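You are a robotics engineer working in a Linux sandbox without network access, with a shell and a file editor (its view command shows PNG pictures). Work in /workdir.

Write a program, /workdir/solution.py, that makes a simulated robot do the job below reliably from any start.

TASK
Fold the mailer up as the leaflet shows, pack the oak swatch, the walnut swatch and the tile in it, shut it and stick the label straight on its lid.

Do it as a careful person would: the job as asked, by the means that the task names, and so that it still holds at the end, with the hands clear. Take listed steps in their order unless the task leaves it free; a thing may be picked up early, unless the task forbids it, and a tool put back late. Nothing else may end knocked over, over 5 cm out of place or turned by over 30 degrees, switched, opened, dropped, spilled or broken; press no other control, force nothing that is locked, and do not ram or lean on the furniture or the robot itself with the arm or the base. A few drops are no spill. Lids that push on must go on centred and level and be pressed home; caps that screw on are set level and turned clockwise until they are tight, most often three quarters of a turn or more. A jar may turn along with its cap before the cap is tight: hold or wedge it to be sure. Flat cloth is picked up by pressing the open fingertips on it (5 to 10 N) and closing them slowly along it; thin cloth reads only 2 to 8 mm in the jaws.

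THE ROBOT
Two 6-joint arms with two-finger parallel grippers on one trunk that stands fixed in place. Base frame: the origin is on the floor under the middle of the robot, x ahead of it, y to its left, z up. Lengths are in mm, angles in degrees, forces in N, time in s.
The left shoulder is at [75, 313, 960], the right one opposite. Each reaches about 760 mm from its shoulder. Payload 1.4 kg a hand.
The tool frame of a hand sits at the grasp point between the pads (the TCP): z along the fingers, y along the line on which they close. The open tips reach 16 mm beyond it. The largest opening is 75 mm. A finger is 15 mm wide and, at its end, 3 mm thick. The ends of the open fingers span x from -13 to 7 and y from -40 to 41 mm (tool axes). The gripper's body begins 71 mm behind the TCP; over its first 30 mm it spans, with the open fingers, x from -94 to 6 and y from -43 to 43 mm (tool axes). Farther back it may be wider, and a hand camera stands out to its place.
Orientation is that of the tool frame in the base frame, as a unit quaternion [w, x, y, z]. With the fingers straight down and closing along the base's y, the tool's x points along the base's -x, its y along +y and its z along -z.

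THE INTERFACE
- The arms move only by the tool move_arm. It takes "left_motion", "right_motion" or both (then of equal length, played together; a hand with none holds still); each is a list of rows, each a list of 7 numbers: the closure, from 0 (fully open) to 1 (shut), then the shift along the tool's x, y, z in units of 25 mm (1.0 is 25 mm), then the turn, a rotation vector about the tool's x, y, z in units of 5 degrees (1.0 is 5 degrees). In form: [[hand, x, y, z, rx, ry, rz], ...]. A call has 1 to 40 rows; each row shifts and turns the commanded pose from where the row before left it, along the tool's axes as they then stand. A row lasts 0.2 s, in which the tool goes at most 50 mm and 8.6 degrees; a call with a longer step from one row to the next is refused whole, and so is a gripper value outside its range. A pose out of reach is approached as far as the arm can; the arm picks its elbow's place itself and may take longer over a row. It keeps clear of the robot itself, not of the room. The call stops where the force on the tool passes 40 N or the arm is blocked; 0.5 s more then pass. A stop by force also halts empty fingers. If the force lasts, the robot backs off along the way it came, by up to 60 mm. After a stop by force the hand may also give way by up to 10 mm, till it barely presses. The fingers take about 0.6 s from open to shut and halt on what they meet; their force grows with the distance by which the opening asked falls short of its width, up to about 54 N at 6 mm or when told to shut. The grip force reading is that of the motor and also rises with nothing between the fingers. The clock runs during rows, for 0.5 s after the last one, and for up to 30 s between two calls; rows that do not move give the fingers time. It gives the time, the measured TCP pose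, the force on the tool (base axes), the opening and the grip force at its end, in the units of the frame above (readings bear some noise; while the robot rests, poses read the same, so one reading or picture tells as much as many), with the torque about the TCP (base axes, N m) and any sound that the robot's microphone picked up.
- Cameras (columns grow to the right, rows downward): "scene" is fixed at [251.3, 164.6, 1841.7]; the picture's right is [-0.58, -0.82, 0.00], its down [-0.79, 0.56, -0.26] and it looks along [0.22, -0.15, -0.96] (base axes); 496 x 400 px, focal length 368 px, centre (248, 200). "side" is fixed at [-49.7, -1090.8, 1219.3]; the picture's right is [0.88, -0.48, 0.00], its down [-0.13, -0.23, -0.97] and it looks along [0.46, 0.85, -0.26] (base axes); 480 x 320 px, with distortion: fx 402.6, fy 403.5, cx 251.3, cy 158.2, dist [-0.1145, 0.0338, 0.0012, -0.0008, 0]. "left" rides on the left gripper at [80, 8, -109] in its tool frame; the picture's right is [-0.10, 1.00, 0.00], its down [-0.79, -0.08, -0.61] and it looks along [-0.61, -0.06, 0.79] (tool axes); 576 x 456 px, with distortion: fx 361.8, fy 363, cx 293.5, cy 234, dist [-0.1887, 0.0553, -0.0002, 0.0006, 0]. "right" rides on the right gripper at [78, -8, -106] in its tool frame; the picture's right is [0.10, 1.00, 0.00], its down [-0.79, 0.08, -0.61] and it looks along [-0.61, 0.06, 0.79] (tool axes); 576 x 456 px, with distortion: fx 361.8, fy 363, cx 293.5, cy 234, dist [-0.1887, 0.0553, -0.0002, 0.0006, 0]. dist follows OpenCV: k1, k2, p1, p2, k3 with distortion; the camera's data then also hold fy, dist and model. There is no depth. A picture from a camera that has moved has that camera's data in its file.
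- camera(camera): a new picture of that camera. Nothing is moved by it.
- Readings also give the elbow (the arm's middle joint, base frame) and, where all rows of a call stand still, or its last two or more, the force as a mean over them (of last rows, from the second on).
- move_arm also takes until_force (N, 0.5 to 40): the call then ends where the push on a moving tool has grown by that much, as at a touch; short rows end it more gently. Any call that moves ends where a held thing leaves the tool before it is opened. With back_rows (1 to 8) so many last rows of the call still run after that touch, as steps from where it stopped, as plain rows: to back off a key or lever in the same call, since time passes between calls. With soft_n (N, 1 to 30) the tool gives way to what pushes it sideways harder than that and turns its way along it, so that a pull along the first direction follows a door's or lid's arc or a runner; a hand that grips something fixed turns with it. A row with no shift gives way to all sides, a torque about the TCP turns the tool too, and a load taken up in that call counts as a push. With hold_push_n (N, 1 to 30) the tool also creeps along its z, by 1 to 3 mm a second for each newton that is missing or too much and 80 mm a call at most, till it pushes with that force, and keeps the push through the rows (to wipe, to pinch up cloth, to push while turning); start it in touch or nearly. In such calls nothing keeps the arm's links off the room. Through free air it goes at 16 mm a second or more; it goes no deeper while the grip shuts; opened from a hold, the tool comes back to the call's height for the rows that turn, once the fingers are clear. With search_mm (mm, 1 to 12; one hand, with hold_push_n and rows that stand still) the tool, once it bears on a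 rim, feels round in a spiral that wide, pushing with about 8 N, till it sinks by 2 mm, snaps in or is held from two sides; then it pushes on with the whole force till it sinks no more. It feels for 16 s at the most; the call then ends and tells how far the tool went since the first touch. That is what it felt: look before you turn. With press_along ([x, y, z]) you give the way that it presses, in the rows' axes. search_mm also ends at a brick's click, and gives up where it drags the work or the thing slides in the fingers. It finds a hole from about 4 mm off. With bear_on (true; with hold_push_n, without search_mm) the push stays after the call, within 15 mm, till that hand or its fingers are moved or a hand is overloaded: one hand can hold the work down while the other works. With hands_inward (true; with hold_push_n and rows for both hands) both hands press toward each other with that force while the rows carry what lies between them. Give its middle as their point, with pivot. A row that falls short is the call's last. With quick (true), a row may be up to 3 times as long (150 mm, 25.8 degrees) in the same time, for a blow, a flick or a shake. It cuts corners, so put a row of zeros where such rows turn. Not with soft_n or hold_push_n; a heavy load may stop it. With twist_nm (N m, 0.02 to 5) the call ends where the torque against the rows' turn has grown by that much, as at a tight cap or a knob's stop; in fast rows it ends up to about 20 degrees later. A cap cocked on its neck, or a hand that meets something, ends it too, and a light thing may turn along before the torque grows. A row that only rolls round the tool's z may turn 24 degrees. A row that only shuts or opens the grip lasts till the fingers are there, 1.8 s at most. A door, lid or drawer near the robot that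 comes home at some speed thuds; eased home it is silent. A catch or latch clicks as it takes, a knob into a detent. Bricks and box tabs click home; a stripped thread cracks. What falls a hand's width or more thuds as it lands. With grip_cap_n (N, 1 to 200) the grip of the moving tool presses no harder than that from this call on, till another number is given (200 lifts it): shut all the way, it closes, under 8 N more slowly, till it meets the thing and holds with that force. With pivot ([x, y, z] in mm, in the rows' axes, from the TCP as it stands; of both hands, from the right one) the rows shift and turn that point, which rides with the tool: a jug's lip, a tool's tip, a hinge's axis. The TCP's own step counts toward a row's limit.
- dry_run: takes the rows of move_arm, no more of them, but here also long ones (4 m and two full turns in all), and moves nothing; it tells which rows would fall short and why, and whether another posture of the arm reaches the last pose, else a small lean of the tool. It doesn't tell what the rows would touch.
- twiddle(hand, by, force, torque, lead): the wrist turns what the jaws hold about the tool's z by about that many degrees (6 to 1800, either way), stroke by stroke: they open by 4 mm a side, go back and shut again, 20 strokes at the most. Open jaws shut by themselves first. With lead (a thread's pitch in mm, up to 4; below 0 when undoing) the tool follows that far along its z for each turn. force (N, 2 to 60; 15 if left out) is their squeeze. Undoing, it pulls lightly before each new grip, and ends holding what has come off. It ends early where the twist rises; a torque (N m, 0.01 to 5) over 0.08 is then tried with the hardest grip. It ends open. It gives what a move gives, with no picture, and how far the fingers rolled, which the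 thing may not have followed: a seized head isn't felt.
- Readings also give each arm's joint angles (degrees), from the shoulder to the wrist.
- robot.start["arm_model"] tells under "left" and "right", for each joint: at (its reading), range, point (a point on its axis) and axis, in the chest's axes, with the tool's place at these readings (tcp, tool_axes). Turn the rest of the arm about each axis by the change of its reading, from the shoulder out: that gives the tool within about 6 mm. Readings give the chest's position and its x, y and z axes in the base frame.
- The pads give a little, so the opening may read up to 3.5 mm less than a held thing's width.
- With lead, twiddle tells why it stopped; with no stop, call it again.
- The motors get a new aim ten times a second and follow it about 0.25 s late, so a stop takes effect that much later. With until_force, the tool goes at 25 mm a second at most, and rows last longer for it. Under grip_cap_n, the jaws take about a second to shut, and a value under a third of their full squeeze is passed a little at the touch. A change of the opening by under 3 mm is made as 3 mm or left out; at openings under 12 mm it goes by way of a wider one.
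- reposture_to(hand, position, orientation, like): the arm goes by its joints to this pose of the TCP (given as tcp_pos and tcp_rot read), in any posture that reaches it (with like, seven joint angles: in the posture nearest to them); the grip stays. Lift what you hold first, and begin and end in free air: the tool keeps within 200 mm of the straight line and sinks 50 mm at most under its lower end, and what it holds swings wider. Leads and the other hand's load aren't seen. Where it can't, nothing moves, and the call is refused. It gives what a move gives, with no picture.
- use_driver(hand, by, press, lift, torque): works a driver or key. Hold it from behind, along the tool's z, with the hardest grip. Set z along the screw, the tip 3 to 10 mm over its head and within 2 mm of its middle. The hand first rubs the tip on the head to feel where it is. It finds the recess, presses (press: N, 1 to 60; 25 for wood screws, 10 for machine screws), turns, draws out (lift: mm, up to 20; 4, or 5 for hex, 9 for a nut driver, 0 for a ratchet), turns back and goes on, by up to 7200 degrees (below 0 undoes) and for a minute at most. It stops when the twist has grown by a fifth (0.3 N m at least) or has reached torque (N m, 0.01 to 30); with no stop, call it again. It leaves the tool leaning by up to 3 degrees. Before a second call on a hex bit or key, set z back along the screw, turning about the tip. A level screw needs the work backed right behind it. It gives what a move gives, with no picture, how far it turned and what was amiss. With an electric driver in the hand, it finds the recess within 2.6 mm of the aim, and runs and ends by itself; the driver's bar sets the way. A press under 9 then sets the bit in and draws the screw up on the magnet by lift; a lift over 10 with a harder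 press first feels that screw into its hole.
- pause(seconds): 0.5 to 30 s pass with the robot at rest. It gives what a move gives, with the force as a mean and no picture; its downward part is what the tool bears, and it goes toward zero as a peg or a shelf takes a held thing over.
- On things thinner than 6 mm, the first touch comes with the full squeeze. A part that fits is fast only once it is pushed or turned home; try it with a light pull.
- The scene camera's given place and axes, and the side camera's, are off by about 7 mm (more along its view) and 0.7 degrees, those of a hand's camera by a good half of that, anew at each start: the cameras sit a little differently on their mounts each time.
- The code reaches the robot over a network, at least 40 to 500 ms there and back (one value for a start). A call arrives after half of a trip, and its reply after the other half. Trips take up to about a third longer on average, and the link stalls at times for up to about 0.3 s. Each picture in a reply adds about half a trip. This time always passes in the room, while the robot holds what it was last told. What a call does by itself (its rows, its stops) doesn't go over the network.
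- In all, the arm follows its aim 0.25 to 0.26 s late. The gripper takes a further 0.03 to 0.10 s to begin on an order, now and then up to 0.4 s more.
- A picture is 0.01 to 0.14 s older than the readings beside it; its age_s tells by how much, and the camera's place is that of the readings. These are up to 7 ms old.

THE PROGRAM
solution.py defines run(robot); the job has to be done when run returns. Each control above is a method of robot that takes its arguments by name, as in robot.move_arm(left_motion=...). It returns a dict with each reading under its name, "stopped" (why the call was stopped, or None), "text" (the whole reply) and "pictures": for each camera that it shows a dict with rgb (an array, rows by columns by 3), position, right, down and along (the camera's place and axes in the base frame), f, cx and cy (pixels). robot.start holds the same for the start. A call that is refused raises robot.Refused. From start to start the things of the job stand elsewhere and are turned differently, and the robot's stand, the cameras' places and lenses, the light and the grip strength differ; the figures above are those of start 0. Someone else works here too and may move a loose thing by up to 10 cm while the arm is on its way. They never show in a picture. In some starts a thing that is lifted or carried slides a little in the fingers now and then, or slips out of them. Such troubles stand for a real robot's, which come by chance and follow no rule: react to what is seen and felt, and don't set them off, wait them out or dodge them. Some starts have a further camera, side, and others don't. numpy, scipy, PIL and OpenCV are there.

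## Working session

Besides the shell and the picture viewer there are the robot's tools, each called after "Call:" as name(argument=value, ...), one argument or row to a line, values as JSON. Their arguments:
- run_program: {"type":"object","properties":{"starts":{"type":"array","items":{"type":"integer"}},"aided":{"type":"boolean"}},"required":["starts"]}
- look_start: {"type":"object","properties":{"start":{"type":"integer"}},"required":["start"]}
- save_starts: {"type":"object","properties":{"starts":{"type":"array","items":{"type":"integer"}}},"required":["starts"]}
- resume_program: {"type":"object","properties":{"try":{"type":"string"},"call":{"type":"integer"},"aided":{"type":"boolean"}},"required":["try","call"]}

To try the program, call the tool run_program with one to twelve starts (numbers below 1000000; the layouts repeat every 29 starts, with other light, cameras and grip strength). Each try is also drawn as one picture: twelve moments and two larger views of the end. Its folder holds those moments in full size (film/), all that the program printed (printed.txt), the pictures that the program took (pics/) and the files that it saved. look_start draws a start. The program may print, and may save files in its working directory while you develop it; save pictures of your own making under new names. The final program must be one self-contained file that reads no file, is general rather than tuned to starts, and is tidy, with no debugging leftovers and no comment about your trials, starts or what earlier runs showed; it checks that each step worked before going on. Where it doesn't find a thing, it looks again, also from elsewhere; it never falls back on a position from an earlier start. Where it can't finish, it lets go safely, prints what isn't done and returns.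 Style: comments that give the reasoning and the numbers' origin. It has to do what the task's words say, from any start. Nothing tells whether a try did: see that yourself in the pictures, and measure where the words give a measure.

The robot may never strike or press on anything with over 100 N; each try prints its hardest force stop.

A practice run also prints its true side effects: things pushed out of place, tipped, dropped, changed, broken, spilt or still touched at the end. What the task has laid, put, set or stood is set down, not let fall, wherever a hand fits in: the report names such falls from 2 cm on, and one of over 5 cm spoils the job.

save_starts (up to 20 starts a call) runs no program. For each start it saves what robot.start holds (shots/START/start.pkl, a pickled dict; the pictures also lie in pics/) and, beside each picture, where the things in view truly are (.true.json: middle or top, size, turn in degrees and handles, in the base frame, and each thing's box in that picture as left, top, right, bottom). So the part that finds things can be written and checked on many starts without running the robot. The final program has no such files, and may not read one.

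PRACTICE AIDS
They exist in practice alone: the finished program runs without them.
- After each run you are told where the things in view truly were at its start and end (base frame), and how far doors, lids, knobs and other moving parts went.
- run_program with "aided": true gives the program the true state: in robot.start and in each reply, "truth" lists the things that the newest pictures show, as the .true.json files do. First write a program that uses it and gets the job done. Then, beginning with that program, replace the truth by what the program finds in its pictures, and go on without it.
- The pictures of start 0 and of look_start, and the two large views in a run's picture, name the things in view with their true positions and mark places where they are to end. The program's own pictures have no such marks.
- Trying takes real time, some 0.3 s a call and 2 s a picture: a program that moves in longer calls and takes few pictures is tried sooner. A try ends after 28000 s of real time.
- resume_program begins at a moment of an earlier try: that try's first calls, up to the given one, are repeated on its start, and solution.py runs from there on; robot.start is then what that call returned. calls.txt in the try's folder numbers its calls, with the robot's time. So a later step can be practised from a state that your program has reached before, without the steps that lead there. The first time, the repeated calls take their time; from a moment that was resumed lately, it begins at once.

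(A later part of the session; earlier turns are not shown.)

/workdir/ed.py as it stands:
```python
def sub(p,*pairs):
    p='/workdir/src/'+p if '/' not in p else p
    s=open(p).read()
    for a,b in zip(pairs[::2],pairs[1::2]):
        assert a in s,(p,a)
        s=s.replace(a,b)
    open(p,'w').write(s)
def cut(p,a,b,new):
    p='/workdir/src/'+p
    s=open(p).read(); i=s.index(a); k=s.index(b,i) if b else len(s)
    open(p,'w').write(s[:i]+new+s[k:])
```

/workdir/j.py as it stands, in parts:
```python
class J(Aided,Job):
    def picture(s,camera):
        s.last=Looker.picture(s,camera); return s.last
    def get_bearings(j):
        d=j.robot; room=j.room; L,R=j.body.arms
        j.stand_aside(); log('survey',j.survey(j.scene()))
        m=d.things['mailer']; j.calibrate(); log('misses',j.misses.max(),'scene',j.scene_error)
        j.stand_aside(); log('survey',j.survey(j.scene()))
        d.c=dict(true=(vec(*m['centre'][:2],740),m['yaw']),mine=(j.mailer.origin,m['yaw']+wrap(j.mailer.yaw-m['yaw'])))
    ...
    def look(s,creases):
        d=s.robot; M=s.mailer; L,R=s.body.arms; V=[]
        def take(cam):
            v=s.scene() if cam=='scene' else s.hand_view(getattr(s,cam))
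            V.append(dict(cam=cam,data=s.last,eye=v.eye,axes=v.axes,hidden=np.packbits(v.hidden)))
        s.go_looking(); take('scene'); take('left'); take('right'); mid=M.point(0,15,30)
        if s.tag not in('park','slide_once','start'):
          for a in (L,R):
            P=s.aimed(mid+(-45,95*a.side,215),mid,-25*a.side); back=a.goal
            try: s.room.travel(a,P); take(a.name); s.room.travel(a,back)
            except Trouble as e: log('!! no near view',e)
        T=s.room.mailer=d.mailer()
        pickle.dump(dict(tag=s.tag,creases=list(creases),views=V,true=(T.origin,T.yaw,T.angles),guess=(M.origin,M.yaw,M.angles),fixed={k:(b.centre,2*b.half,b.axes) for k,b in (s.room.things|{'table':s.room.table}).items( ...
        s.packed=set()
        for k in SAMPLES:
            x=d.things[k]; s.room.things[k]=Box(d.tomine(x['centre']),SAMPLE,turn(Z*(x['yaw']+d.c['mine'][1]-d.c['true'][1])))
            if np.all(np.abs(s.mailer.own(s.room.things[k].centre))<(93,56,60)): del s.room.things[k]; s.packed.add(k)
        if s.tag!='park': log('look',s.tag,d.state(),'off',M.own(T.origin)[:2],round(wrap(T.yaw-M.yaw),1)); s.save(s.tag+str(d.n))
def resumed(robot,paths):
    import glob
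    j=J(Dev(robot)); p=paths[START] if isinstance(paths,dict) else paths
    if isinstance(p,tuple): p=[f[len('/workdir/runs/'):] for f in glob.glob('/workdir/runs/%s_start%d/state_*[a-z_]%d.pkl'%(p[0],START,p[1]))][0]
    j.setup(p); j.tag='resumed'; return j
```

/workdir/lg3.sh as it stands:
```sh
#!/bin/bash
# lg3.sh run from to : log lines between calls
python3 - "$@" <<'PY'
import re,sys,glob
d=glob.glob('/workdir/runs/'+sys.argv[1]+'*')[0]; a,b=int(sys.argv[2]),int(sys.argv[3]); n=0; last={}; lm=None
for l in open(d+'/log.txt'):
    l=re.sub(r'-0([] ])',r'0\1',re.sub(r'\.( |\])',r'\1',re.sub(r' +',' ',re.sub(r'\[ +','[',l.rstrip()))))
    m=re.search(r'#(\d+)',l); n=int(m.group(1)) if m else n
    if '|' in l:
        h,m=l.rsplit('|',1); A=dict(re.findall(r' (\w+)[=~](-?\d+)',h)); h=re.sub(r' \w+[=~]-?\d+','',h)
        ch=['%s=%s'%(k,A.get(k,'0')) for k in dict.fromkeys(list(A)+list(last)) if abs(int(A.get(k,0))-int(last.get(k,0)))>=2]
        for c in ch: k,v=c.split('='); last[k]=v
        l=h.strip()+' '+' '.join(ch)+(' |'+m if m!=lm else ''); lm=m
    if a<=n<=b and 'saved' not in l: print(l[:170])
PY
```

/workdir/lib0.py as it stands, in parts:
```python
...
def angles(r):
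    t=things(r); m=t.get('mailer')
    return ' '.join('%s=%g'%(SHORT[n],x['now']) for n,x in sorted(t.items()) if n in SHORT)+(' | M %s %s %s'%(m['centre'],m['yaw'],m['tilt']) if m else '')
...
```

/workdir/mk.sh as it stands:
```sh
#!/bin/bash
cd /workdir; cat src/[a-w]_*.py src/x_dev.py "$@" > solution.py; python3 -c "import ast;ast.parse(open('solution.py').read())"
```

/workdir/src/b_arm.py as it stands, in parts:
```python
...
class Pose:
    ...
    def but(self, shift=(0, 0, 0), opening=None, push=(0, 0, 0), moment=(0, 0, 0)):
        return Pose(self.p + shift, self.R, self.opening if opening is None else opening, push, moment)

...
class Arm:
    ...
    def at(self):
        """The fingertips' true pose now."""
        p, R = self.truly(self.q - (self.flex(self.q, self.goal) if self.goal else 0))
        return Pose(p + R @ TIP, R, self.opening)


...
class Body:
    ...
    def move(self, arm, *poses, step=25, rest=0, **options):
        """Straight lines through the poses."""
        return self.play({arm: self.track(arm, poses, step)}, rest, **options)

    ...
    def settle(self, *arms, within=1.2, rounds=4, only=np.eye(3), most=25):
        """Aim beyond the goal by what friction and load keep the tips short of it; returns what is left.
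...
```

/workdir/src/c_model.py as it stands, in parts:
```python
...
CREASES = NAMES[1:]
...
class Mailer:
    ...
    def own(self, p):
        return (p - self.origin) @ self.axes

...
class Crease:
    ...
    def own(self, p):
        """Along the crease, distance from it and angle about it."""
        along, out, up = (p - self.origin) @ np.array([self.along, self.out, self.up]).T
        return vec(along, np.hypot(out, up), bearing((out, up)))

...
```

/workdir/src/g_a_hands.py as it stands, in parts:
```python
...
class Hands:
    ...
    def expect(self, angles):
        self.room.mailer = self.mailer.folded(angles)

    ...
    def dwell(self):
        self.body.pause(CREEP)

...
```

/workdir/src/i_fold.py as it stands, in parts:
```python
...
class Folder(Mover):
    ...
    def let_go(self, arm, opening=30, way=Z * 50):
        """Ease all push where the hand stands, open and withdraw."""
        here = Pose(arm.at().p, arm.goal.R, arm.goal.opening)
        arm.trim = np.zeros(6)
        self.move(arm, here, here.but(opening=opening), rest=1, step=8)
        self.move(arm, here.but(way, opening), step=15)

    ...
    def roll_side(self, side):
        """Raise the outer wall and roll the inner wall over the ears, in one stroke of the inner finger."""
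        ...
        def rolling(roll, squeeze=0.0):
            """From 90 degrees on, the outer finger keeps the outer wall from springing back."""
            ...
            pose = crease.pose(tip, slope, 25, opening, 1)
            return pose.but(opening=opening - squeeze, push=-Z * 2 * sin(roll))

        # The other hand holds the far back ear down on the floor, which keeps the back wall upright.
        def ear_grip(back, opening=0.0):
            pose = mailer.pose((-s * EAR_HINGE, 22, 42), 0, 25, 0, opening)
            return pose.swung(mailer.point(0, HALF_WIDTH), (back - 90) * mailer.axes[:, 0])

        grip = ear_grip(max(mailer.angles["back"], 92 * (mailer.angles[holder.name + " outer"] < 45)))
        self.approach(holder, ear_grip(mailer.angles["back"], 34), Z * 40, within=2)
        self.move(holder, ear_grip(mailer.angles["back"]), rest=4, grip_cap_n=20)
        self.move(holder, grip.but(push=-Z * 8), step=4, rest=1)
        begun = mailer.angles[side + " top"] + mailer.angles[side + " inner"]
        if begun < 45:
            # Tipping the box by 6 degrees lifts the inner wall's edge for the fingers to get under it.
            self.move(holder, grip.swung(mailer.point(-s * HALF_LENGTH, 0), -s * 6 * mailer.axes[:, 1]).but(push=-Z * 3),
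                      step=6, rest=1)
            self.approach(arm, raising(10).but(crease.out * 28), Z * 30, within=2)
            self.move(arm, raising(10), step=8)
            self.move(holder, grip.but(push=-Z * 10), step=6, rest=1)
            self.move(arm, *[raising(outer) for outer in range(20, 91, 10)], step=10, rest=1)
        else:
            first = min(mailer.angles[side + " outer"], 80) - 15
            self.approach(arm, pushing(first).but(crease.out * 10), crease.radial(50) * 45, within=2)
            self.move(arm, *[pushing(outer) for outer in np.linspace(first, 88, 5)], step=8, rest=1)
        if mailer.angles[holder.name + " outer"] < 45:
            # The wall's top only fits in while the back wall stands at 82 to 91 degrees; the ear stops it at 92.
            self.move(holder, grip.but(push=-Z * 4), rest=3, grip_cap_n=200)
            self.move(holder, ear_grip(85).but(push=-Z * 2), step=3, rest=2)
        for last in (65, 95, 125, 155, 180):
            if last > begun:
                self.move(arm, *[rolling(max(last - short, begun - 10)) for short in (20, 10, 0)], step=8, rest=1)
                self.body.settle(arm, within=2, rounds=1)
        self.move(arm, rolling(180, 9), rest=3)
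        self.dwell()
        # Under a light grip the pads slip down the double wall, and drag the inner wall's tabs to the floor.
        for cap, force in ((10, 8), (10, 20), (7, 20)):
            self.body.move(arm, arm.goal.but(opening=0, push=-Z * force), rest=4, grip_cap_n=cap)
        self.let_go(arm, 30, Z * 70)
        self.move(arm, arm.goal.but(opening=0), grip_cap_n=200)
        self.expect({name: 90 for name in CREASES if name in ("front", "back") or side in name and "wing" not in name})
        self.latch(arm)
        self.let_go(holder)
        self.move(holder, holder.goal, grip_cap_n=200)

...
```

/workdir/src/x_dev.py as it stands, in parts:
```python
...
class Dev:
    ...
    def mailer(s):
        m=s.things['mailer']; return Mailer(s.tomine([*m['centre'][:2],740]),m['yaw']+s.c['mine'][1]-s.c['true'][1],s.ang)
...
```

Call:
run_program(
  starts=[1,4,19,7],
  aided=true,
)

```text
start 1: the program ran to its end; ended at 1314 s after 649 calls; force stops 5, the hardest at 40 N; side effects: none; picture: runs/067_start1/film.png
truly, at the start (base frame, mm): mailer middle [424.0, -99.0, 741.0], turned -68.0 degrees; oak swatch middle [461.0, 358.0, 748.0], turned -6.0 degrees; mailer inside top [427.0, -98.0, 743.0], turned -68.0 degrees; walnut swatch middle [573.0, 182.0, 748.0], turned -166.0 degrees; tile middle [471.0, 241.0, 748.0], turned 11.0 degrees; label middle [449.0, -402.0, 815.0], turned -83.0 degrees; mailer left inner wall middle [350.0, 80.0, 741.0], turned to 0.0 degrees (shut 90.0, open 0.0); mailer left wall top middle [363.0, 49.0, 741.0], turned to 0.0 degrees (shut 90.0, open 0.0); mailer front wall middle [343.0, -133.0, 741.0], turned to 0.0 degrees (shut 90.0, open 0.0); mailer left outer wall middle [376.0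, 16.0, 741.0], turned to -0.0 degrees (shut 90.0, open 0.0); mailer left back ear middle [460.0, 40.0, 741.0], turned to 0.0 degrees (shut 90.0, open 0.0); mailer left front ear middle [300.0, -26.0, 741.0], turned to -0.0 degrees (shut 90.0, open 0.0); mailer right front ear middle [387.0, -238.0, 741.0], turned to -0.0 degrees (shut 90.0, open 0.0); mailer left lid wing middle [545.0, 65.0, 741.0], turned to 0.0 degrees (shut 90.0, open 0.0); mailer right outer wall middle [471.0, -215.0, 741.0], turned to -0.0 degrees (shut 90.0, open 0.0); mailer right wall top middle [485.0, -247.0, 741.0], turned to 0.0 degrees (shut 90.0, open 0.0)
truly, at the end (base frame, mm): mailer middle [417.0, 48.0, 741.0], turned -107.0 degrees; oak swatch middle [501.0, 441.0, 748.0], turned 18.0 degrees; mailer inside top [420.0, 47.0, 743.0], turned -107.0 degrees; walnut swatch middle [613.0, 319.0, 748.0], turned -178.0 degrees; tile middle [591.0, 425.0, 748.0], turned 14.0 degrees; label middle [449.0, -402.0, 815.0], turned -83.0 degrees; mailer left inner wall middle [447.0, 150.0, 813.0], turned to 80.4 degrees (shut 90.0, open 0.0); mailer left wall top middle [455.0, 175.0, 795.0], turned to 18.6 degrees (shut 90.0, open 0.0); mailer left front ear middle [411.0, 144.0, 773.0], turned to 88.4 degrees (shut 90.0, open 0.0); mailer left outer wall middle [449.0, 156.0, 767.0], turned to 52.2 degrees (shut 90.0, open 0.0); mailer right inner wall middle [360.0, -138.0, 744.0], turned to 1.1 degrees (shut 90.0, open 0.0); mailer left back ear middle [479.0, 124.0, 776.0], turned to 88.2 degrees (shut 90.0, open 0.0); label feeder middle [496.0, -396.0, 777.0], turned -83.0 degrees; mailer front wall middle [361.0, 65.0, 773.0], turned to 87.4 degrees (shut 90.0, open 0.0); mailer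 right lid wing middle [497.0, -86.0, 832.0], turned to -0.0 degrees (shut 90.0, open 0.0); mailer left lid wing middle [553.0, 115.0, 840.0], turned to 24.1 degrees (shut 90.0, open 0.0)
truly, parts that move: mailer left inner wall turns from 90 (shut) to 0 (open) degrees: 0 at the start, -1.6 to 137.6 on the way, 80.4 at the end; mailer left wall top turns from 90 (shut) to 0 (open) degrees: 0 at the start, -15.6 to 96.4 on the way, 18.6 at the end; mailer front wall turns from 90 (shut) to 0 (open) degrees: 0 at the start, 0 to 146.2 on the way, 87.4 at the end; mailer left outer wall turns from 90 (shut) to 0 (open) degrees: -0 at the start, -6.9 to 91.4 on the way, 52.2 at the end; mailer left back ear turns from 90 (shut) to 0 (open) degrees: 0 at the start, -23.4 to 148.2 on the way, 88.2 at the end; mailer left front ear turns from 90 (shut) to 0 (open) degrees: -0 at the start, -27.1 to 149.4 on the way, 88.4 at the end; mailer right front ear turns from 90 (shut) to 0 (open) degrees: -0 at the start, -27.1 to 149.9 on the way, 87.6 at the end; mailer left lid wing turns from 90 (shut) to 0 (open) degrees: 0 at the start, -2.3 to 90.8 on the way, 24.1 at the end

start 4: the program ran to its end; ended at 2183 s after 1151 calls; force stops 2, the hardest at 40 N; side effects: none; picture: runs/067_start4/film.png
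truly, at the start (base frame, mm): mailer middle [488.0, -71.0, 741.0], turned 48.0 degrees; oak swatch middle [540.0, 180.0, 748.0], turned -146.0 degrees; mailer inside top [485.0, -68.0, 743.0], turned 48.0 degrees; walnut swatch middle [460.0, 264.0, 748.0], turned 175.0 degrees; tile middle [311.0, 367.0, 748.0], turned 3.0 degrees; label middle [301.0, -338.0, 815.0], turned -86.0 degrees; label feeder middle [349.0, -335.0, 777.0], turned -86.0 degrees; mailer left inner wall middle [359.0, -216.0, 741.0], turned to 0.0 degrees (shut 90.0, open 0.0); mailer left wall top middle [382.0, -190.0, 741.0], turned to 0.0 degrees (shut 90.0, open 0.0); mailer left front ear middle [476.0, -214.0, 741.0], turned to -0.0 degrees (shut 90.0, open 0.0); mailer left outer wall middle [405.0, -164.0, 741.0], turned to -0.0 degrees (shut 90.0, open 0.0); mailer left back ear middle [347.0, -99.0, 741.0], turned to 0.0 degrees (shut 90.0, open 0.0)
truly, at the end (base frame, mm): mailer middle [366.0, 29.0, 741.0], turned -77.0 degrees; oak swatch middle [360.0, 85.0, 751.0], turned -169.0 degrees; mailer inside top [370.0, 30.0, 743.0], turned -77.0 degrees; walnut swatch middle [383.0, -19.0, 751.0], turned -164.0 degrees; tile middle [371.0, 30.0, 751.0], turned 13.0 degrees; label middle [364.0, 11.0, 804.0], turned -77.0 degrees; label feeder middle [349.0, -335.0, 777.0], turned -86.0 degrees; mailer left wall top middle [345.0, 117.0, 805.0], turned to 89.4 degrees (shut 90.0, open 0.0); mailer left outer wall middle [344.0, 120.0, 773.0], turned to 89.6 degrees (shut 90.0, open 0.0); mailer left back ear middle [375.0, 124.0, 771.0], turned to 89.5 degrees (shut 90.0, open 0.0); mailer left lid wing middle [348.0, 109.0, 779.0], turned to 90.8 degrees (shut 90.0,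 open 0.0); mailer left inner wall middle [346.0, 113.0, 774.0], turned to 90.0 degrees (shut 90.0, open 0.0); mailer left front ear middle [314.0, 110.0, 772.0], turned to 89.5 degrees (shut 90.0, open 0.0); mailer right wall top middle [387.0, -58.0, 805.0], turned to 89.5 degrees (shut 90.0, open 0.0); mailer right front ear middle [356.0, -66.0, 772.0], turned to 89.5 degrees (shut 90.0, open 0.0); mailer right outer wall middle [388.0, -62.0, 773.0], turned to 89.6 degrees (shut 90.0, open 0.0)
truly, parts that move: mailer left inner wall turns from 90 (shut) to 0 (open) degrees: 0 at the start, 0 to 109 on the way, 90 at the end; mailer left wall top turns from 90 (shut) to 0 (open) degrees: 0 at the start, -0.4 to 97 on the way, 89.4 at the end; mailer left front ear turns from 90 (shut) to 0 (open) degrees: -0 at the start, -23.1 to 149.1 on the way, 89.5 at the end; mailer left outer wall turns from 90 (shut) to 0 (open) degrees: -0 at the start, -6.2 to 91.3 on the way, 89.6 at the end; mailer left back ear turns from 90 (shut) to 0 (open) degrees: 0 at the start, -22.6 to 147.9 on the way, 89.5 at the end; mailer tuck flap turns from 90 (shut) to 0 (open) degrees: -0 at the start, -0 to 138.5 on the way, 88.3 at the end; mailer right lid wing turns from 90 (shut) to 0 (open) degrees: 0 at the start, -1.4 to 159 on the way, 94.4 at the end; mailer lid turns from 90 (shut) to 0 (open) degrees: -0 at the start, -85 to 91.3 on the way, 91.3 at the end

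start 19: the program ran to its end; ended at 1656 s after 888 calls; force stops 1, the hardest at 40 N; side effects: none; picture: runs/067_start19/film.png
truly, at the start (base frame, mm): mailer middle [522.0, -180.0, 741.0], turned 116.0 degrees; oak swatch middle [438.0, 378.0, 748.0], turned 52.0 degrees; mailer inside top [518.0, -182.0, 743.0], turned 116.0 degrees; walnut swatch middle [510.0, 253.0, 748.0], turned 30.0 degrees; tile middle [693.0, 138.0, 748.0], turned 113.0 degrees; label middle [461.0, -503.0, 815.0], turned -106.0 degrees; mailer right lid wing middle [318.0, -163.0, 741.0], turned to 0.0 degrees (shut 90.0, open 0.0); mailer lid middle [365.0, -257.0, 741.0], turned to -0.0 degrees (shut 90.0, open 0.0); mailer tuck flap middle [291.0, -294.0, 741.0], turned to -0.0 degrees (shut 90.0, open 0.0); mailer right back ear middle [393.0, -115.0, 741.0], turned to 0.0 degrees (shut 90.0, open 0.0); mailer back wall middle [442.0, -219.0, 741.0], turned to -0.0 degrees (shut 90.0, open 0.0); mailer right outer wall middle [466.0, -68.0, 741.0], turned to -0.0 degrees (shut 90.0, open 0.0); mailer left lid wing middle [412.0, -352.0, 741.0], turned to 0.0 degrees (shut 90.0, open 0.0); mailer right wall top middle [451.0, -37.0, 741.0], turned to 0.0 degrees (shut 90.0, open 0.0); mailer right inner wall middle [435.0, -6.0, 741.0], turned to 0.0 degrees (shut 90.0, open 0.0); mailer left back ear middle [495.0, -321.0, 741.0], turned to 0.0 degrees (shut 90.0, open 0.0)
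truly, at the end (base frame, mm): mailer middle [399.0, 20.0, 741.0], turned -86.0 degrees; oak swatch middle [413.0, 64.0, 751.0], turned -2.0 degrees; mailer inside top [403.0, 20.0, 743.0], turned -86.0 degrees; walnut swatch middle [408.0, -34.0, 751.0], turned 4.0 degrees; tile middle [417.0, 16.0, 751.0], turned -177.0 degrees; label middle [392.0, 0.0, 804.0], turned -86.0 degrees; mailer left wall top middle [393.0, 110.0, 804.0], turned to 91.9 degrees (shut 90.0, open 0.0); mailer left front ear middle [361.0, 108.0, 772.0], turned to 89.5 degrees (shut 90.0, open 0.0); mailer left outer wall middle [393.0, 113.0, 773.0], turned to 89.6 degrees (shut 90.0, open 0.0); mailer left lid wing middle [394.0, 100.0, 779.0], turned to 94.1 degrees (shut 90.0, open 0.0); mailer left inner wall middle [393.0, 106.0, 773.0], turned to 87.4 degrees (shut 90.0, open 0.0); mailer right wall top middle [404.0, -70.0, 805.0], turned to 84.6 degrees (shut 90.0, open 0.0); mailer left back ear middle [424.0, 112.0, 771.0], turned to 89.5 degrees (shut 90.0, open 0.0); mailer right front ear middle [372.0, -72.0, 772.0], turned to 89.5 degrees (shut 90.0, open 0.0); mailer right outer wall middle [404.0, -73.0, 773.0], turned to 89.6 degrees (shut 90.0, open 0.0); mailer right lid wing middle [405.0, -62.0, 779.0], turned to 90.1 degrees (shut 90.0, open 0.0)
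truly, parts that move: mailer right lid wing turns from 90 (shut) to 0 (open) degrees: 0 at the start, -1.9 to 152.2 on the way, 90.1 at the end; mailer lid turns from 90 (shut) to 0 (open) degrees: -0 at the start, -83.4 to 91.4 on the way, 91.1 at the end; mailer tuck flap turns from 90 (shut) to 0 (open) degrees: -0 at the start, -0 to 140.3 on the way, 88.5 at the end; mailer right back ear turns from 90 (shut) to 0 (open) degrees: 0 at the start, -9.9 to 147.8 on the way, 89.5 at the end; mailer back wall turns from 90 (shut) to 0 (open) degrees: -0 at the start, -0.1 to 143.7 on the way, 91.1 at the end; mailer right outer wall turns from 90 (shut) to 0 (open) degrees: -0 at the start, -7.7 to 90.4 on the way, 89.6 at the end; mailer left lid wing turns from 90 (shut) to 0 (open) degrees: 0 at the start, -2.3 to 158.4 on the way, 94.1 at the end; mailer right wall top turns from 90 (shut) to 0 (open) degrees: 0 at the start, -0.3 to 99.5 on the way, 84.6 at the end
Trying to set the oak swatch aside: the fingers missed the oak swatch.

start 7: the program ran to its end; ended at 1550 s after 891 calls; force stops 0; side effects: none; picture: runs/067_start7/film.png
truly, at the start (base frame, mm): mailer middle [376.0, -58.0, 741.0], turned -121.0 degrees; oak swatch middle [353.0, 210.0, 748.0], turned 81.0 degrees; mailer inside top [379.0, -60.0, 743.0], turned -121.0 degrees; walnut swatch middle [332.0, 355.0, 748.0], turned -31.0 degrees; tile middle [530.0, 293.0, 748.0], turned 12.0 degrees; label middle [475.0, -475.0, 815.0], turned -83.0 degrees; mailer right outer wall middle [311.0, -165.0, 741.0], turned to -0.0 degrees (shut 90.0, open 0.0); mailer right front ear middle [242.0, -112.0, 741.0], turned to -0.0 degrees (shut 90.0, open 0.0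); mailer right wall top middle [293.0, -195.0, 741.0], turned to 0.0 degrees (shut 90.0, open 0.0); mailer front wall middle [301.0, -13.0, 741.0], turned to 0.0 degrees (shut 90.0, open 0.0); mailer left front ear middle [361.0, 85.0, 741.0], turned to -0.0 degrees (shut 90.0, open 0.0); mailer right back ear middle [391.0, -201.0, 741.0], turned to 0.0 degrees (shut 90.0, open 0.0); mailer right inner wall middle [276.0, -224.0, 741.0], turned to 0.0 degrees (shut 90.0, open 0.0); mailer back wall middle [451.0, -104.0, 741.0], turned to -0.0 degrees (shut 90.0, open 0.0); mailer left inner wall middle [476.0, 108.0, 741.0], turned to 0.0 degrees (shut 90.0, open 0.0); mailer left wall top middle [458.0, 79.0, 741.0], turned to 0.0 degrees (shut 90.0, open 0.0)
truly, at the end (base frame, mm): mailer middle [382.0, 2.0, 741.0], turned -85.0 degrees; oak swatch middle [385.0, 56.0, 751.0], turned -179.0 degrees; mailer inside top [386.0, 3.0, 743.0], turned -85.0 degrees; walnut swatch middle [396.0, -50.0, 751.0], turned 10.0 degrees; tile middle [390.0, 3.0, 751.0], turned 5.0 degrees; label middle [380.0, -15.0, 804.0], turned -84.0 degrees; mailer right wall top middle [390.0, -88.0, 805.0], turned to 83.9 degrees (shut 90.0, open 0.0); mailer left wall top middle [374.0, 92.0, 805.0], turned to 90.1 degrees (shut 90.0, open 0.0); mailer right front ear middle [358.0, -90.0, 772.0], turned to 89.5 degrees (shut 90.0, open 0.0); mailer right outer wall middle [390.0, -91.0, 773.0], turned to 89.6 degrees (shut 90.0, open 0.0); mailer right lid wing middle [390.0, -79.0, 779.0], turned to 91.8 degrees (shut 90.0, open 0.0); mailer right inner wall middle [390.0, -84.0, 774.0], turned to 95.4 degrees (shut 90.0, open 0.0); mailer left outer wall middle [374.0, 95.0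, 773.0], turned to 89.6 degrees (shut 90.0, open 0.0); mailer left front ear middle [342.0, 89.0, 772.0], turned to 89.5 degrees (shut 90.0, open 0.0); mailer left lid wing middle [376.0, 83.0, 780.0], turned to 92.7 degrees (shut 90.0, open 0.0); mailer left inner wall middle [374.0, 88.0, 774.0], turned to 89.3 degrees (shut 90.0, open 0.0)
truly, parts that move: mailer right outer wall turns from 90 (shut) to 0 (open) degrees: -0 at the start, -6.5 to 90.4 on the way, 89.6 at the end; mailer right front ear turns from 90 (shut) to 0 (open) degrees: -0 at the start, -23.2 to 149.3 on the way, 89.5 at the end; mailer right wall top turns from 90 (shut) to 0 (open) degrees: 0 at the start, -0.4 to 99.6 on the way, 83.9 at the end; mailer front wall turns from 90 (shut) to 0 (open) degrees: 0 at the start, 0 to 144.8 on the way, 89.4 at the end; mailer left front ear turns from 90 (shut) to 0 (open) degrees: -0 at the start, -23.2 to 148.8 on the way, 89.5 at the end; mailer right back ear turns from 90 (shut) to 0 (open) degrees: 0 at the start, -12.3 to 147.1 on the way, 89.5 at the end; mailer right inner wall turns from 90 (shut) to 0 (open) degrees: 0 at the start, 0 to 111.6 on the way, 95.4 at the end; mailer back wall turns from 90 (shut) to 0 (open) degrees: -0 at the start, -0.1 to 145.6 on the way, 91 at the end
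```

```bash
cd /workdir && ./lg4.sh
```

```text
== 067_start1
== frame [-9.7 5.6 4.2] 1.1 edge 234 ; #60 set oak; #81 set walnut; #107 set tile; #132 slide blank to place  off[4, 4, -2] @419 -39 y-38; #145 slide blank to place <#152 (left hand):  40 N >  off[6, 12, 2] @411 28 y-4; #161 lift front wall's edge F=16; #181 front wall F=87 RFe=-12 LFe=-12; #220 lift tuck flap's edge tuck=18; #240 back wall <#248 (left hand):  40 N > B=78 RBe=-10 LBe=-10 lid=-46 tuck=9; #270 carry mailer to place B=72 off[-2, -4, 0] @396 12 y-90; #296 right ears B=78 RFe=89 RBe=88; #334 left ears LFe=89 LBe=88; #374 roll left side wall <#401 (left hand):  40 N > <#402 (left hand):  40 N > <#403 (left hand):  40 N > Lo=33 lid=-51 Lw=22 off[24, -20, 9]; #428 carry mailer to place B=74 @397 10 y-90; #451 roll left side wall <#478 heard click, click> <#484 (left hand): held thing left tool> B=79 RBe=84 Lo=50 Lt=40 Li=70 lid=-48 off[-6, 3, -6]; #504 roll left side wall <#516 (left hand): held thing left tool> <#519 (left hand): held thing left tool> <#522 (left hand): held thing left tool> RBe=87 Lt=30; #552 roll left side wall <#580 heard thud> <#580 (left hand): held thing left tool> F=81 LFe=75 RBe=84 Lo=40 Lt=19 Li=56 off[-24, 1, -8]; #600 roll left side wall <#614 (left hand): held thing left tool> F=87 LFe=88 RBe=88 Lo=52 Li=80 off[-8, 8, -1] <FAILED several tries to roll up left side wall came to nothing>; == oak swatch [-400.4 -34.6 8 ] 125.0 0; == walnut swatch [-316.5 108.2 8 ] -71.0 0; == tile [-411.4 56.2 8 ] 121.0 0; == label [421 162.2 75 ] 24.0 0
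== 067_start19
== frame [-12.2 -2.3 2.6] 0.1 edge 334 ; #60 set oak <moved oak swatch [76 9.1 0 ]> <trouble park fingers missed oak swatch>; #81 set walnut; #101 set tile; #127 set oak; #150 slide blank to place  off[-9, 9, 11] @479 -129 y95; #164 slide blank to place  off[-9, 9, 1] @441 -79 y64; #178 slide blank to place  off[-10, -4, 4] @415 -32 y36; #192 slide blank to place  off[1, -7, 5] @405 18 y9; #206 lift front wall's edge F=16; #226 front wall F=86 RFe=-8 LFe=-8; #263 lift tuck flap's edge tuck=18; #281 back wall <#289 (left hand):  40 N > B=77 RBe=-8 LBe=-8 lid=-46 tuck=10; #310 carry mailer to place B=72 off[3, -4, 0] @397 14 y-89; #336 right ears B=78 RFe=89 RBe=87; #376 left ears LFe=88 LBe=89; #417 roll left side wall <#441 (left hand): held thing left tool> <#447 heard click, click> B=87 Lo=90 Lt=94 Li=86 off[-1, 4, -3]; #470 roll right side wall <#489 (right hand): held thing left tool> <#494 heard click, click> F=89 RBe=90 Ro=90 Rt=84 Ri=95; #518 pack oak ; #560 carry mailer to place  off[-3, -5, 1] @396 20 y-88; #581 pack walnut ; #622 pack tile ; #655 raise lid B=91 lid=-9 off[0, -6, 0]; #679 carry mailer to place  @399 18 y-89; #703 left wing Lw=94; #732 right wing Rw=90; #760 tuck flap tuck=83; #792 shut lid <#802 (left hand): held thing left tool> lid=91 tuck=88; #819 stick on label ; == oak swatch [-42.9 17 11 ] 84.0 0; == walnut swatch [54.5 5.2 11 ] 90.0 0; == tile [5.2 17.7 11 ] -91.0 0; == label [19.5 -8.4 64 ] 0.0 2
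== 067_start4
== frame [-10.2 -6.4 1.6] -0.4 edge 186 ; #60 set oak; #83 set walnut; #104 set tile; #125 slide blank to place <#131 (right hand):  40 N >  off[16, -15, 7] @435 -11 y27; #140 slide blank to place <#147 (right hand):  40 N >  off[6, -8, 5] @406 28 y5; #156 lift front wall's edge F=16; #176 front wall F=86 RFe=-10 LFe=-10; #213 lift tuck flap's edge tuck=18; #233 back wall B=78 RBe=-10 LBe=-10 lid=-47 tuck=10; #264 carry mailer to place B=74 @397 21 y-89; #288 right ears B=78 RFe=88 RBe=88; #330 left ears LFe=89 LBe=88 off[0, 7, -2]; #372 roll left side wall Lo=39 lid=-52 Lw=-22 off[38, -26, 18]; #426 carry mailer to place B=73 @398 23 y-88; #452 roll left side wall B=78 Lo=50 Lw=-29 off[33, -27, 18]; #506 carry mailer to place B=73 @397 24 y-88; #531 roll left side wall B=77 off[39, -32, 19]; #589 carry mailer to place B=73 @397 22 y-88; #615 roll left side wall <#643 heard click, click> B=87 Lo=90 Lt=91 Li=88 off[0, -6, 0]; #668 carry mailer to place F=90 @411 104 y-80; #692 roll right side wall <#716 heard click, click> <#716 (right hand): held thing left tool> Ro=90 Rt=90 Ri=90; #745 carry mailer to place lid=-49 @395 24 y-88; #768 pack oak ; #808 pack walnut ; #853 pack tile ; #887 raise lid B=91 lid=-10; #913 left wing Lw=92; #946 right wing Rw=94; #973 tuck flap tuck=83; #1003 shut lid <#1014 (left hand): held thing left tool> lid=77 tuck=100; #1031 shut lid  off[-7, -30, 11]; #1056 shut lid lid=91 tuck=88; #1079 stick on label ; == oak swatch [-55.9 6.8 11 ] -92.0 0; == walnut swatch [50.6 5.8 11 ] -87.0 0; == tile [0.2 5.1 11 ] 90.0 0; == label [17.1 -6 64 ] 0.0 2
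== 067_start7
== frame [-10.7 -9.3 1.7] -1.1 edge 230 ; #60 set oak; #82 set walnut; #102 set tile; #125 slide blank to place  @384 -30 y-90; #139 slide blank to place  off[2, -6, -12] @385 -10 y-70; #153 slide blank to place  off[-1, 5, 0] @393 17 y-38; #168 slide blank to place  off[-1, 8, -3] @398 44 y-9; #183 lift front wall's edge F=15; #200 front wall F=86 RFe=-10 LFe=-10; #234 lift tuck flap's edge tuck=19; #253 back wall B=79 RBe=-11 LBe=-11 lid=-47 tuck=10; #282 carry mailer to place B=73 off[4, -6, 0] @391 21 y-88; #306 right ears B=79 RFe=89 RBe=87; #347 left ears LFe=88 LBe=88 off[1, 4, -1]; #386 roll left side wall <#413 heard click, click> B=87 Lo=90 Lt=92 Li=87; #438 roll right side wall <#463 heard click, click> F=89 RBe=90 Ro=90 Rt=85 Ri=96; #488 pack oak  off[-4, 0, 0]; #528 pack walnut ; #572 pack tile ; #601 raise lid B=91 lid=-8 off[2, -4, -1]; #626 left wing Lw=93; #655 right wing Rw=92; #687 tuck flap tuck=81; #717 shut lid <#726 (left hand): held thing left tool> lid=75 tuck=101; #743 shut lid  off[-3, -36, 7]; #768 carry mailer to place lid=79 tuck=98 off[22, -5, 6] @393 3 y-82; #797 shut lid lid=91 tuck=88 off[-1, -4, 0]; #822 stick on label  off[0, -7, -3]; == oak swatch [-53.5 7.7 11 ] -94.0 0; == walnut swatch [53 9.4 11 ] 95.0 0; == tile [-0.3 8.1 11 ] 90.0 0; == label [16.8 -3.5 64 ] 1.0 2
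06:19
```

```bash
cd /workdir && ./lg3.sh 067_start4 372 404 | cut -c1-135; ./lg3.sh 067_start1 388 404 | cut -c1-135
```

```text
>> #372 roll up the left side wall
#374 approach r [91 25 48] e[1 -6 0] F[0 0 1] o34  | 406 21 742 y-90 t0
#375 settled r [90 30 47] e[0 -1 -1] F[-1 0 1] o34 
#376 roll_side r [90 30 46] e[0 -1 -2] F[0 -1 0] o3 RBe=90 | 406 19 742 y-90 t0
#377 roll_side r [89 22 39] e[-1 1 -2] F[0 1 6] o3 B=92
#378 roll_side r [94 22 38] e[0 1 -2] F[-1 -1 3] o3 Ro=5 | 406 19 749 y-90 t5
#380 approach l [-246 6 11] e[-1 6 -1] F[0 0 1] o0 
#383 settled l [-244 -1 12] e[0 -1 0] F[0 -1 0] o0  | 406 19 750 y-90 t5
#384 roll_side l [-218 -3 11] e[-2 -2 -2] F[-1 2 -4] o0 
#385 roll_side r [91 21 39] e[1 0 -2] F[2 -1 8] o3 Lo=4 Lt=2 Ro=0 | 406 18 742 y-90 t0
#386 roll_side l [-102 -1 83] e[-7 -1 -3] F[-2 0 0] o66 LBe=90 Lo=90 Lt=10 Li=8 | 406 18 742 y-91 t0
#387 roll_side r [93 20 38] e[3 -1 -3] F[1 -1 2] o2  | 406 17 741 y-90 t0
#388 roll_side r [93 25 42] e[3 -1 -3] F[1 -1 1] o2 RBe=92 Lt=8 | 404 15 741 y-89 t0
#389 roll_side l [-94 -13 56] e[-15 -12 -16] F[-4 -2 0] o66 B=85 RBe=111 Lt=5 Li=3 | 379 -16 742 y-70 t0
#390 settled l [-85 -4 64] e[-6 -4 -7] F[-4 -1 0] o66 Lt=9 Li=5 | 382 -23 742 y-70 t0
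#391 roll_side l [-83 -7 49] e[-12 -6 -7] F[-5 -3 2] o55 RBe=113 LBe=97 Lt=1 Li=1 | 383 -26 742 y-70 t0
#392 settled l [-79 -6 50] e[-8 -6 -7] F[-7 1 -2] o55  | 384 -29 742 y-70 t0
#393 roll_side l [-77 -1 47] e[-3 -1 4] F[-9 -7 2] o43 LBe=99 Lt=3 Lw=-5 | 384 -30 741 y-70 t0
#394 settled l [-76 -1 46] e[-3 -1 3] F[-8 -7 11] o43 Lw=-7 | 384 -30 742 y-70 t0
#395 roll_side l [-71 0 44] e[10 1 14] F[-8 -7 12] o26 LFe=97 LBe=96 Lt=7 Li=6 Lw=-13 | 384 -30 742 y-71 t0
#396 settled l [-72 2 38] e[9 3 8] F[-6 -8 17] o26 LBe=103 Lw=-31
#397 roll_side l [-71 9 26] e[19 10 2] F[-2 -5 8] o9 LFe=93 RBe=111 LBe=93 Li=4 Lw=-48 | 385 -27 742 y-72 t0
#398 settled l [-85 5 19] e[5 5 -6] F[2 0 2] o9 LFe=89 LBe=89 Lt=4 Lw=-28 | 385 -25 742 y-72 t0
#399 roll_side l [-86 4 18] e[4 5 -7] F[-2 -1 2] o0 Lw=-24 | 385 -24 742 y-72 t0
#401 roll_side l [-93 -6 5] e[-3 -6 -19] F[0 -1 6] o0 Lw=-22 | 383 -22 742 y-72 t0
#402 roll_side l [-92 -5 6] e[-2 -4 -18] F[1 0 18] o0  | 383 -21 741 y-72 t0
#403 roll_side l [-92 -5 6] e[-2 -4 -18] F[1 1 18] o0 
#404 let_go l [-95 -7 4] e[-3 -2 -2] F[-2 -1 3] o30 LFe=91 LBe=91 Lt=9 Lw=-33 | 383 -22 741 y-72 t0
#389 fold_ear l [-90 -25 44] e[0 -4 0] F[0 0 3] o2 LFe=92 | 390 13 741 y-88 t0
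#390 let_go l [-91 -28 43] e[-1 -3 -1] F[1 1 1] o24 F=86 LFe=89 | 390 13 742 y-88 t0
#391 let_go l [-91 -30 86] e[0 -1 -3] F[-1 0 0] o24 
#393 approach l [-130 76 47] e[-6 3 3] F[-2 0 2] o34 Lw=-2 | 390 13 741 y-88 t0
#397 settled l [-124 72 43] e[0 0 -1] F[0 -1 0] o34  | 391 13 742 y-88 t0
#398 fold_ear l [-124 60 48] e[0 -1 4] F[0 1 2] o2 Ro=-8 Lo=2 Rt=2 Ri=4 | 391 13 745 y-88 t2
#399 fold_ear l [-63 37 53] e[-3 -1 9] F[-2 -2 2] o2 B=91 LBe=147 Ro=2 Lo=0 Rt=0 Ri=0 | 391 13 744 y-88 t2
#401 settled l [-61 40 49] e[-1 2 5] F[-3 -1 6] o2 LBe=149 Ro=0 | 394 13 742 y-89 t1
#403 fold_ear l [-88 29 47] e[2 7 3] F[-1 -2 7] o2 LBe=92 | 397 13 741 y-90 t0
#404 let_go l [-89 27 48] e[-1 -2 1] F[-1 -2 0] o24 B=78 LBe=89 | 397 13 742 y-90 t0
```

```bash
cd /workdir && sed -i "s|d=glob.glob('/workdir/runs/'+sys.argv\[1\]+'\*')\[0\]|d=sorted(glob.glob('/workdir/runs/'+sys.argv[1]+'*'),key=len)[0]|" lg3.sh && ./lg3.sh 067_start1 386 396 | cut -c1-135; ./lg3.sh 067_start1 465 490 | cut -c1-135; cat src/k_shut.py
```

```text
#386 roll_side r [90 21 38] e[0 1 -3] F[2 -1 3] o2 
#387 roll_side r [93 24 42] e[3 -1 -3] F[1 -1 1] o2 B=86 RBe=104 Lt=5 Li=4 | 379 -8 742 y-76 t0
#388 roll_side l [-89 -13 59] e[-10 -12 -13] F[-4 -2 2] o66 RBe=114 | 371 -32 742 y-67 t0
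#389 settled l [-81 -2 68] e[-2 -1 -3] F[-1 0 0] o66 RBe=117 LBe=88 Lo=74 Lt=2 Li=2 | 370 -37 742 y-65 t0
#390 roll_side l [-64 4 62] e[7 5 6] F[-1 0 0] o55 Lo=49 | 370 -36 742 y-65 t0
#391 settled l [-66 3 60] e[6 4 4] F[0 -1 1] o55  | 370 -36 741 y-65 t0
#392 roll_side l [-69 8 63] e[5 9 20] F[-5 -4 10] o45 RBe=113 Lw=40 | 372 -32 742 y-68 t0
#393 settled l [-68 8 62] e[5 9 19] F[-8 -6 19] o45 Lw=43
#394 roll_side l [-61 10 63] e[20 11 33] F[-7 -9 26] o27 lid=-59 Lw=74 | 372 -32 742 y-69 t0
#395 settled l [-63 9 59] e[18 10 29] F[-6 -9 30] o27  | 372 -32 742 y-69 t1
#396 roll_side l [-58 11 58] e[32 12 34] F[-3 -12 32] o12 Lw=91 | 373 -32 743 y-69 t2
#465 roll_side r [93 26 40] e[3 0 -4] F[1 -1 2] o2 
#466 roll_side l [-72 -4 74] e[7 -4 2] F[-1 3 2] o66 Lt=44 Li=14 | 397 4 741 y-89 t0
#467 settled l [-75 -2 73] e[4 -2 2] F[0 0 2] o66 Lt=46
#468 roll_side l [-69 -3 54] e[2 -3 -2] F[-1 -1 1] o55 Lt=83 Li=11
#469 settled l [-71 -3 54] e[1 -2 -2] F[-1 0 1] o55 Lt=85
#470 roll_side l [-69 -1 46] e[5 0 3] F[-1 -1 2] o44 Lt=96 Li=23 | 397 4 742 y-89 t0
#471 settled l [-70 0 44] e[3 1 1] F[0 -1 2] o44 Li=26
#472 roll_side l [-76 2 35] e[5 3 5] F[0 -2 4] o28 Li=55
#473 settled l [-77 2 31] e[4 3 1] F[2 0 2] o27 Li=58 | 397 5 742 y-89 t0
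#474 roll_side l [-84 3 29] e[6 4 5] F[2 0 8] o10 Lt=70 Li=108 | 398 4 741 y-90 t0
#475 settled l [-84 3 29] e[6 4 5] F[2 -1 7] o10  | 398 4 742 y-90 t0
#476 roll_side l [-85 3 29] e[5 4 5] F[5 1 6] o9 Li=110 | 398 5 742 y-90 t0
!! #478 heard click, click
!! #478 heard: click, click
#478 roll_side l [-85 4 27] e[5 5 2] F[2 -2 12] o10 Lt=81 Li=100
#479 roll_side l [-85 0 13] e[6 1 -12] F[6 2 13] o10  | 397 6 742 y-90 t0
#480 roll_side l [-86 -2 10] e[4 -1 -14] F[6 2 11] o10  | 397 7 742 y-90 t0
#481 let_go l [-88 -6 6] e[-2 -5 -4] F[-2 -1 3] o30 Li=98 | 396 8 742 y-90 t0
#482 let_go l [-92 -13 64] e[-6 -12 -16] F[0 0 -1] o30  | 396 8 744 y-90 t2
#483 roll_side l [-89 -12 66] e[-3 -10 -15] F[0 1 0] o8 Li=100 | 397 10 744 y-91 t3
!! #484 stopped stopped in row 7 (left hand): the held thing left the tool; the commanded pose is now the measured one
#486 press l [-88 8 78] e[0 1 4] F[1 1 1] o0 B=81 RBe=84 LBe=87 Lo=46 Lt=40 Li=73 | 399 16 742 y-96 t0
#487 settled l [-88 7 73] e[0 0 0] F[-1 1 1] o0 Lo=44 Lt=42 Li=76
#488 press l [-84 6 70] e[4 -1 3] F[-1 -2 13] o0 LBe=91 Lo=46 Li=78
#489 latch l [-81 7 70] e[7 0 2] F[0 0 18] o0 LBe=98 Lo=49 Lt=40 Li=80
#490 lift_off l [-81 5 107] e[0 -2 -3] F[1 2 -2] o0 LBe=88 Li=70 | 400 16 742 y-96 t0

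# ---------------------------------------------------------------- shutting


class Shutter(Packer):
    """The leaflet's steps 6 and 7."""

    def raise_lid(self):
        """The left hand holds the box; a right finger behind the wing draws the lid up, and past upright."""
        mailer, arm = self.mailer, self.right
        hinge = Crease(mailer, "lid", -1)

        def behind(lid, clear=0.0):
            return hinge.pose(hinge.polar(WING_HINGE + 18, 78, lid, -CARD / 2 - clear), max(lid, 0), 40, 60, -1)

        lid = mailer.angles["lid"]
        self.grip_wall(self.left)
        self.move(self.left, self.left.goal.but(push=-Z * 6))
        start = behind(lid).but(-hinge.up * (12 - 25 * sin(min(lid, 0))))
        self.approach(arm, start, -start.R[:, 2] * 45, within=2)
        self.move(arm, *[behind(angle) for angle in np.linspace(lid + 10, 20, 7)], step=8, rest=1)
        self.dwell()
        self.move(arm, behind(0, 12), behind(0, 12).back(50), step=12)
        self.let_go(self.left)
        self.expect({"lid": -3})

    def hold_lid(self, arm):
        """Pinch lid and tuck flap as one from above, hold them upright and press the box down by them."""
        hinge = Crease(self.mailer, "lid", arm.side)

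        def holding(lid, opening=0.0):
            return hinge.pose(hinge.polar(-38 * arm.side, 93, lid), max(lid, 0), 35, opening)

        lid = self.mailer.angles["lid"]
        start = holding(lid, 60)
        self.approach(arm, start, -start.R[:, 2] * 100, within=2)
        self.move(arm, holding(lid, 10), holding(0), step=6, rest=2)
        self.move(arm, holding(0).but(push=-Z * 10), rest=1)
        self.body.settle(arm, only=(X, Y))

    def fold_wing(self, side, to=157):
        """With the lid held upright, shut fingers push the wing round its crease."""
        mailer, arm, name = self.mailer.folded({"lid": 0}), getattr(self, side), side + " wing"
        s, crease, holder = -arm.side, Crease(mailer, name), self.body.other(arm)

        def finger(angle, effort=0.0, clear=0.0):
            R = tool(mailer.yaw + 90 + s * np.interp(angle, (60, 150), (90, 22)), 56)
            return bearing_on(crease.polar(LID_HINGE + 66, 42, angle, -CARD / 2 - clear), R, crease.radial(angle + 90), 0,
                              effort * crease_moment(name, angle) / 42)

        self.hold_lid(holder)
        first = mailer.angles[name]
        start = finger(first, 0, 22)
        self.approach(arm, start, -start.R[:, 2] * 30, within=2)
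        self.move(arm, *[finger(angle, .6) for angle in np.linspace(first + 5, to - 4, 12)], step=8, rest=1)
        self.move(arm, finger(to, .6), rest=1)
        self.body.settle(arm, only=[crease.radial(to + 90)], within=.8)
        self.dwell()
        arm.trim = np.zeros(6)
        self.move(arm, *[finger(angle) for angle in np.linspace(to - 10, 85, 5)], finger(85, 0, 25), step=10)
        self.let_go(holder, 40, -holder.goal.R[:, 2] * 100)
        self.expect({name: KEPT * to, "lid": -2})

    def fold_tuck(self, to=140):
        """Pinch the tuck flap at its free edge and turn it over, while the lid leans back to make way."""
        mailer, arm = self.mailer, self.left

        def holding(angle, lid, opening=0.0, effort=0.0):
            crease = Crease(mailer.folded({"lid": lid}), "tuck")
            pose = crease.pose(crease.polar(-32, 26, angle), angle, 10, opening)
            moment = effort * crease_moment("tuck", angle)
            push = (effort * crease_moment("lid", lid) - moment) / (TUCK_HINGE - LID_HINGE) * crease.up
            return pose.but(push=push - 2 * effort * crease.out,
                            moment=moment * crease.axis + np.cross(crease.flat(-32, 0) - pose.p, push))

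        self.hold_rim()
        first, lid = mailer.angles["tuck"], mailer.angles["lid"]
        start = holding(first, lid, 44)
        start = Pose(start.p, holding(max(first, 18 - lid), lid).R, 44)
        self.approach(arm, start, -start.R[:, 2] * 45, within=2)
        self.move(arm, start.but(opening=0), rest=2)
        begin = max(first, 18 - lid)
        self.move(arm, *[holding(begin + (to - begin) * t, lid + (86 - to - lid) * t, 0, 1) for t in np.linspace(.1, 1, 12)],
                  step=8, rest=1)
        self.body.settle(arm, within=2, rounds=2)
        self.dwell()
        self.move(arm, *[holding(angle, 86 - angle) for angle in np.linspace(to - 10, 80, 6)], step=10, rest=1)
        self.let_go(arm, 24, -arm.goal.R[:, 2] * 50)
        self.lift_off(self.right)
        self.expect({"tuck": KEPT * to, "lid": -3})

    def hold_rim(self):
        """The right hand holds the box down by the top of its side wall, leaning well away from the lid."""
        mailer, arm = self.mailer, self.right
        pose = bearing_on(mailer.point(86.5, -30, 66), tool(mailer.yaw + 160, 62), -Z)
        self.approach(arm, pose.but(Z * 5), within=1)
        self.move(arm, pose.but(push=-Z * 3), pose.but(push=-Z * 10 - mailer.axes[:, 0]), step=4, rest=1)

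    def shut_lid(self):
        """The rear finger pushes the lid down; the front finger holds the tuck flap in till it is behind the wall."""
        mailer, arm, depth = self.mailer, self.left, 33
        hinge = Crease(mailer, "lid")

        def pushing(lid, lean=0, opening=FULL_OPENING, force=1.2, radius=TUCK_HINGE - LID_HINGE - depth):
            return hinge.pose(hinge.polar(-15, radius, lid, -CARD / 2), lean, 22, opening, -1,
                              force * hinge.radial(lid + 90))

        def tucking(lid, tuck):
            """Both fingertips at the same depth down either side of the crease. The pads give by some 7 mm."""
            half = 90 - tuck / 2
            pose = pushing(lid, lid - half, 2 * depth * sin(half) + CARD * cos(half))
            return pose.but(opening=pose.opening - 7 * (tuck - 85) / 50, push=pose.push)

        lid = mailer.angles["lid"]
        self.approach(arm, pushing(lid, force=0, radius=92).but(-hinge.up * 10), Z * 45, within=2)
        self.move(arm, *[pushing(angle, radius=92 - angle * .3) for angle in np.linspace(10, 48, 5)], step=8, rest=1)
        self.body.settle(arm, within=1.5, rounds=2)
        self.move(arm, tucking(48, 85), step=5, rest=3, grip_cap_n=20)
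        self.move(arm, *[tucking(47, tuck) for tuck in (95, 105, 115, 125, 135)], step=4, rest=2)
        self.move(arm, *[tucking(lid, 135) for lid in (54, 61, 68)], step=4, rest=2)
        self.move(arm, pushing(70, 30, 38, 2.5), pushing(72, 15, 50, 3), pushing(74, 5, 62, 3), step=3, rest=1)
        self.move(arm, pushing(82, 0, 70, 3), pushing(90, 0, 75, 3), step=6, rest=1, grip_cap_n=200)
        self.move(arm, pushing(90, force=10), rest=2)
        self.dwell()
        self.lift_off(arm, height=70)
        self.expect({"lid": 90, "tuck": 90})
```

```bash
cd /workdir && python3 - <<'E'
from ed import *
cut('i_fold.py','''        if mailer.angles[holder.name + " outer"] < 45:
            # The wall's top only''','''        self.expect({name: 90 for name in CREASES''','''
        def roll_to(last):
            self.move(arm, *[rolling(max(last - short, begun - 10)) for short in (20, 10, 0)], step=8, rest=1)
            self.body.settle(arm, within=2, rounds=1)

        roll_to(72)
        if first_side:
            # The wall's top only fits in while the back wall stands at 82 to 91 degrees, and pressing on the
            # ear holds that at 92. So ease off for the part of the roll that doesn't push the box sideways.
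            self.move(holder, grip.but(push=-Z * 4), rest=3, grip_cap_n=200)
            self.move(holder, ear_grip(85).but(push=-Z * 2), step=3, rest=2)
        roll_to(100)
        roll_to(125)
        self.move(holder, ear_grip(90).but(push=-Z * 8), step=3, rest=1)
        roll_to(155)
        roll_to(180)
        self.body.heard = ""
        self.move(arm, rolling(180, 9), rest=3)
        self.dwell()
        # Under a light grip the pads slip down the double wall, and drag the inner wall's tabs into the floor.
        for cap, force in ((10, 8), (10, 20), (7, 20)):
            if self.body.heard.count("click") < 2:
                self.body.move(arm, arm.goal.but(opening=0, push=-Z * force), rest=4, grip_cap_n=cap)
        self.let_go(arm, 30, Z * (100 - mailer.own(arm.at().p)[2]))
        self.move(arm, arm.goal, grip_cap_n=200)
''')
sub('i_fold.py','''        grip = ear_grip(max(mailer.angles["back"], 92 * (mailer.angles[holder.name + " outer"] < 45)))
''','''        first_side = mailer.angles[holder.name + " outer"] < 75
        grip = ear_grip(92 if first_side else 90)
''')
sub('j.py',"""        if s.tag not in('park','slide_once','start'):""","""        if NEAR and s.tag not in('park','slide_once','start'):""",'class J(','NEAR=True\nclass J(')
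E
cat > e37.py <<'E'
NEAR=False
def run(robot):
    j=resumed(robot,{0:('065',415)})
    j.tag='roll_side'; j.roll_side('left'); j.look([])
E
./mk.sh j.py e37.py
```

```text
Traceback (most recent call last):
  File "<stdin>", line 33, in <module>
  File "/workdir/ed.py", line 3, in sub
    s=open(p).read()
      ~~~~^^^
FileNotFoundError: [Errno 2] No such file or directory: '/workdir/src/j.py'
```

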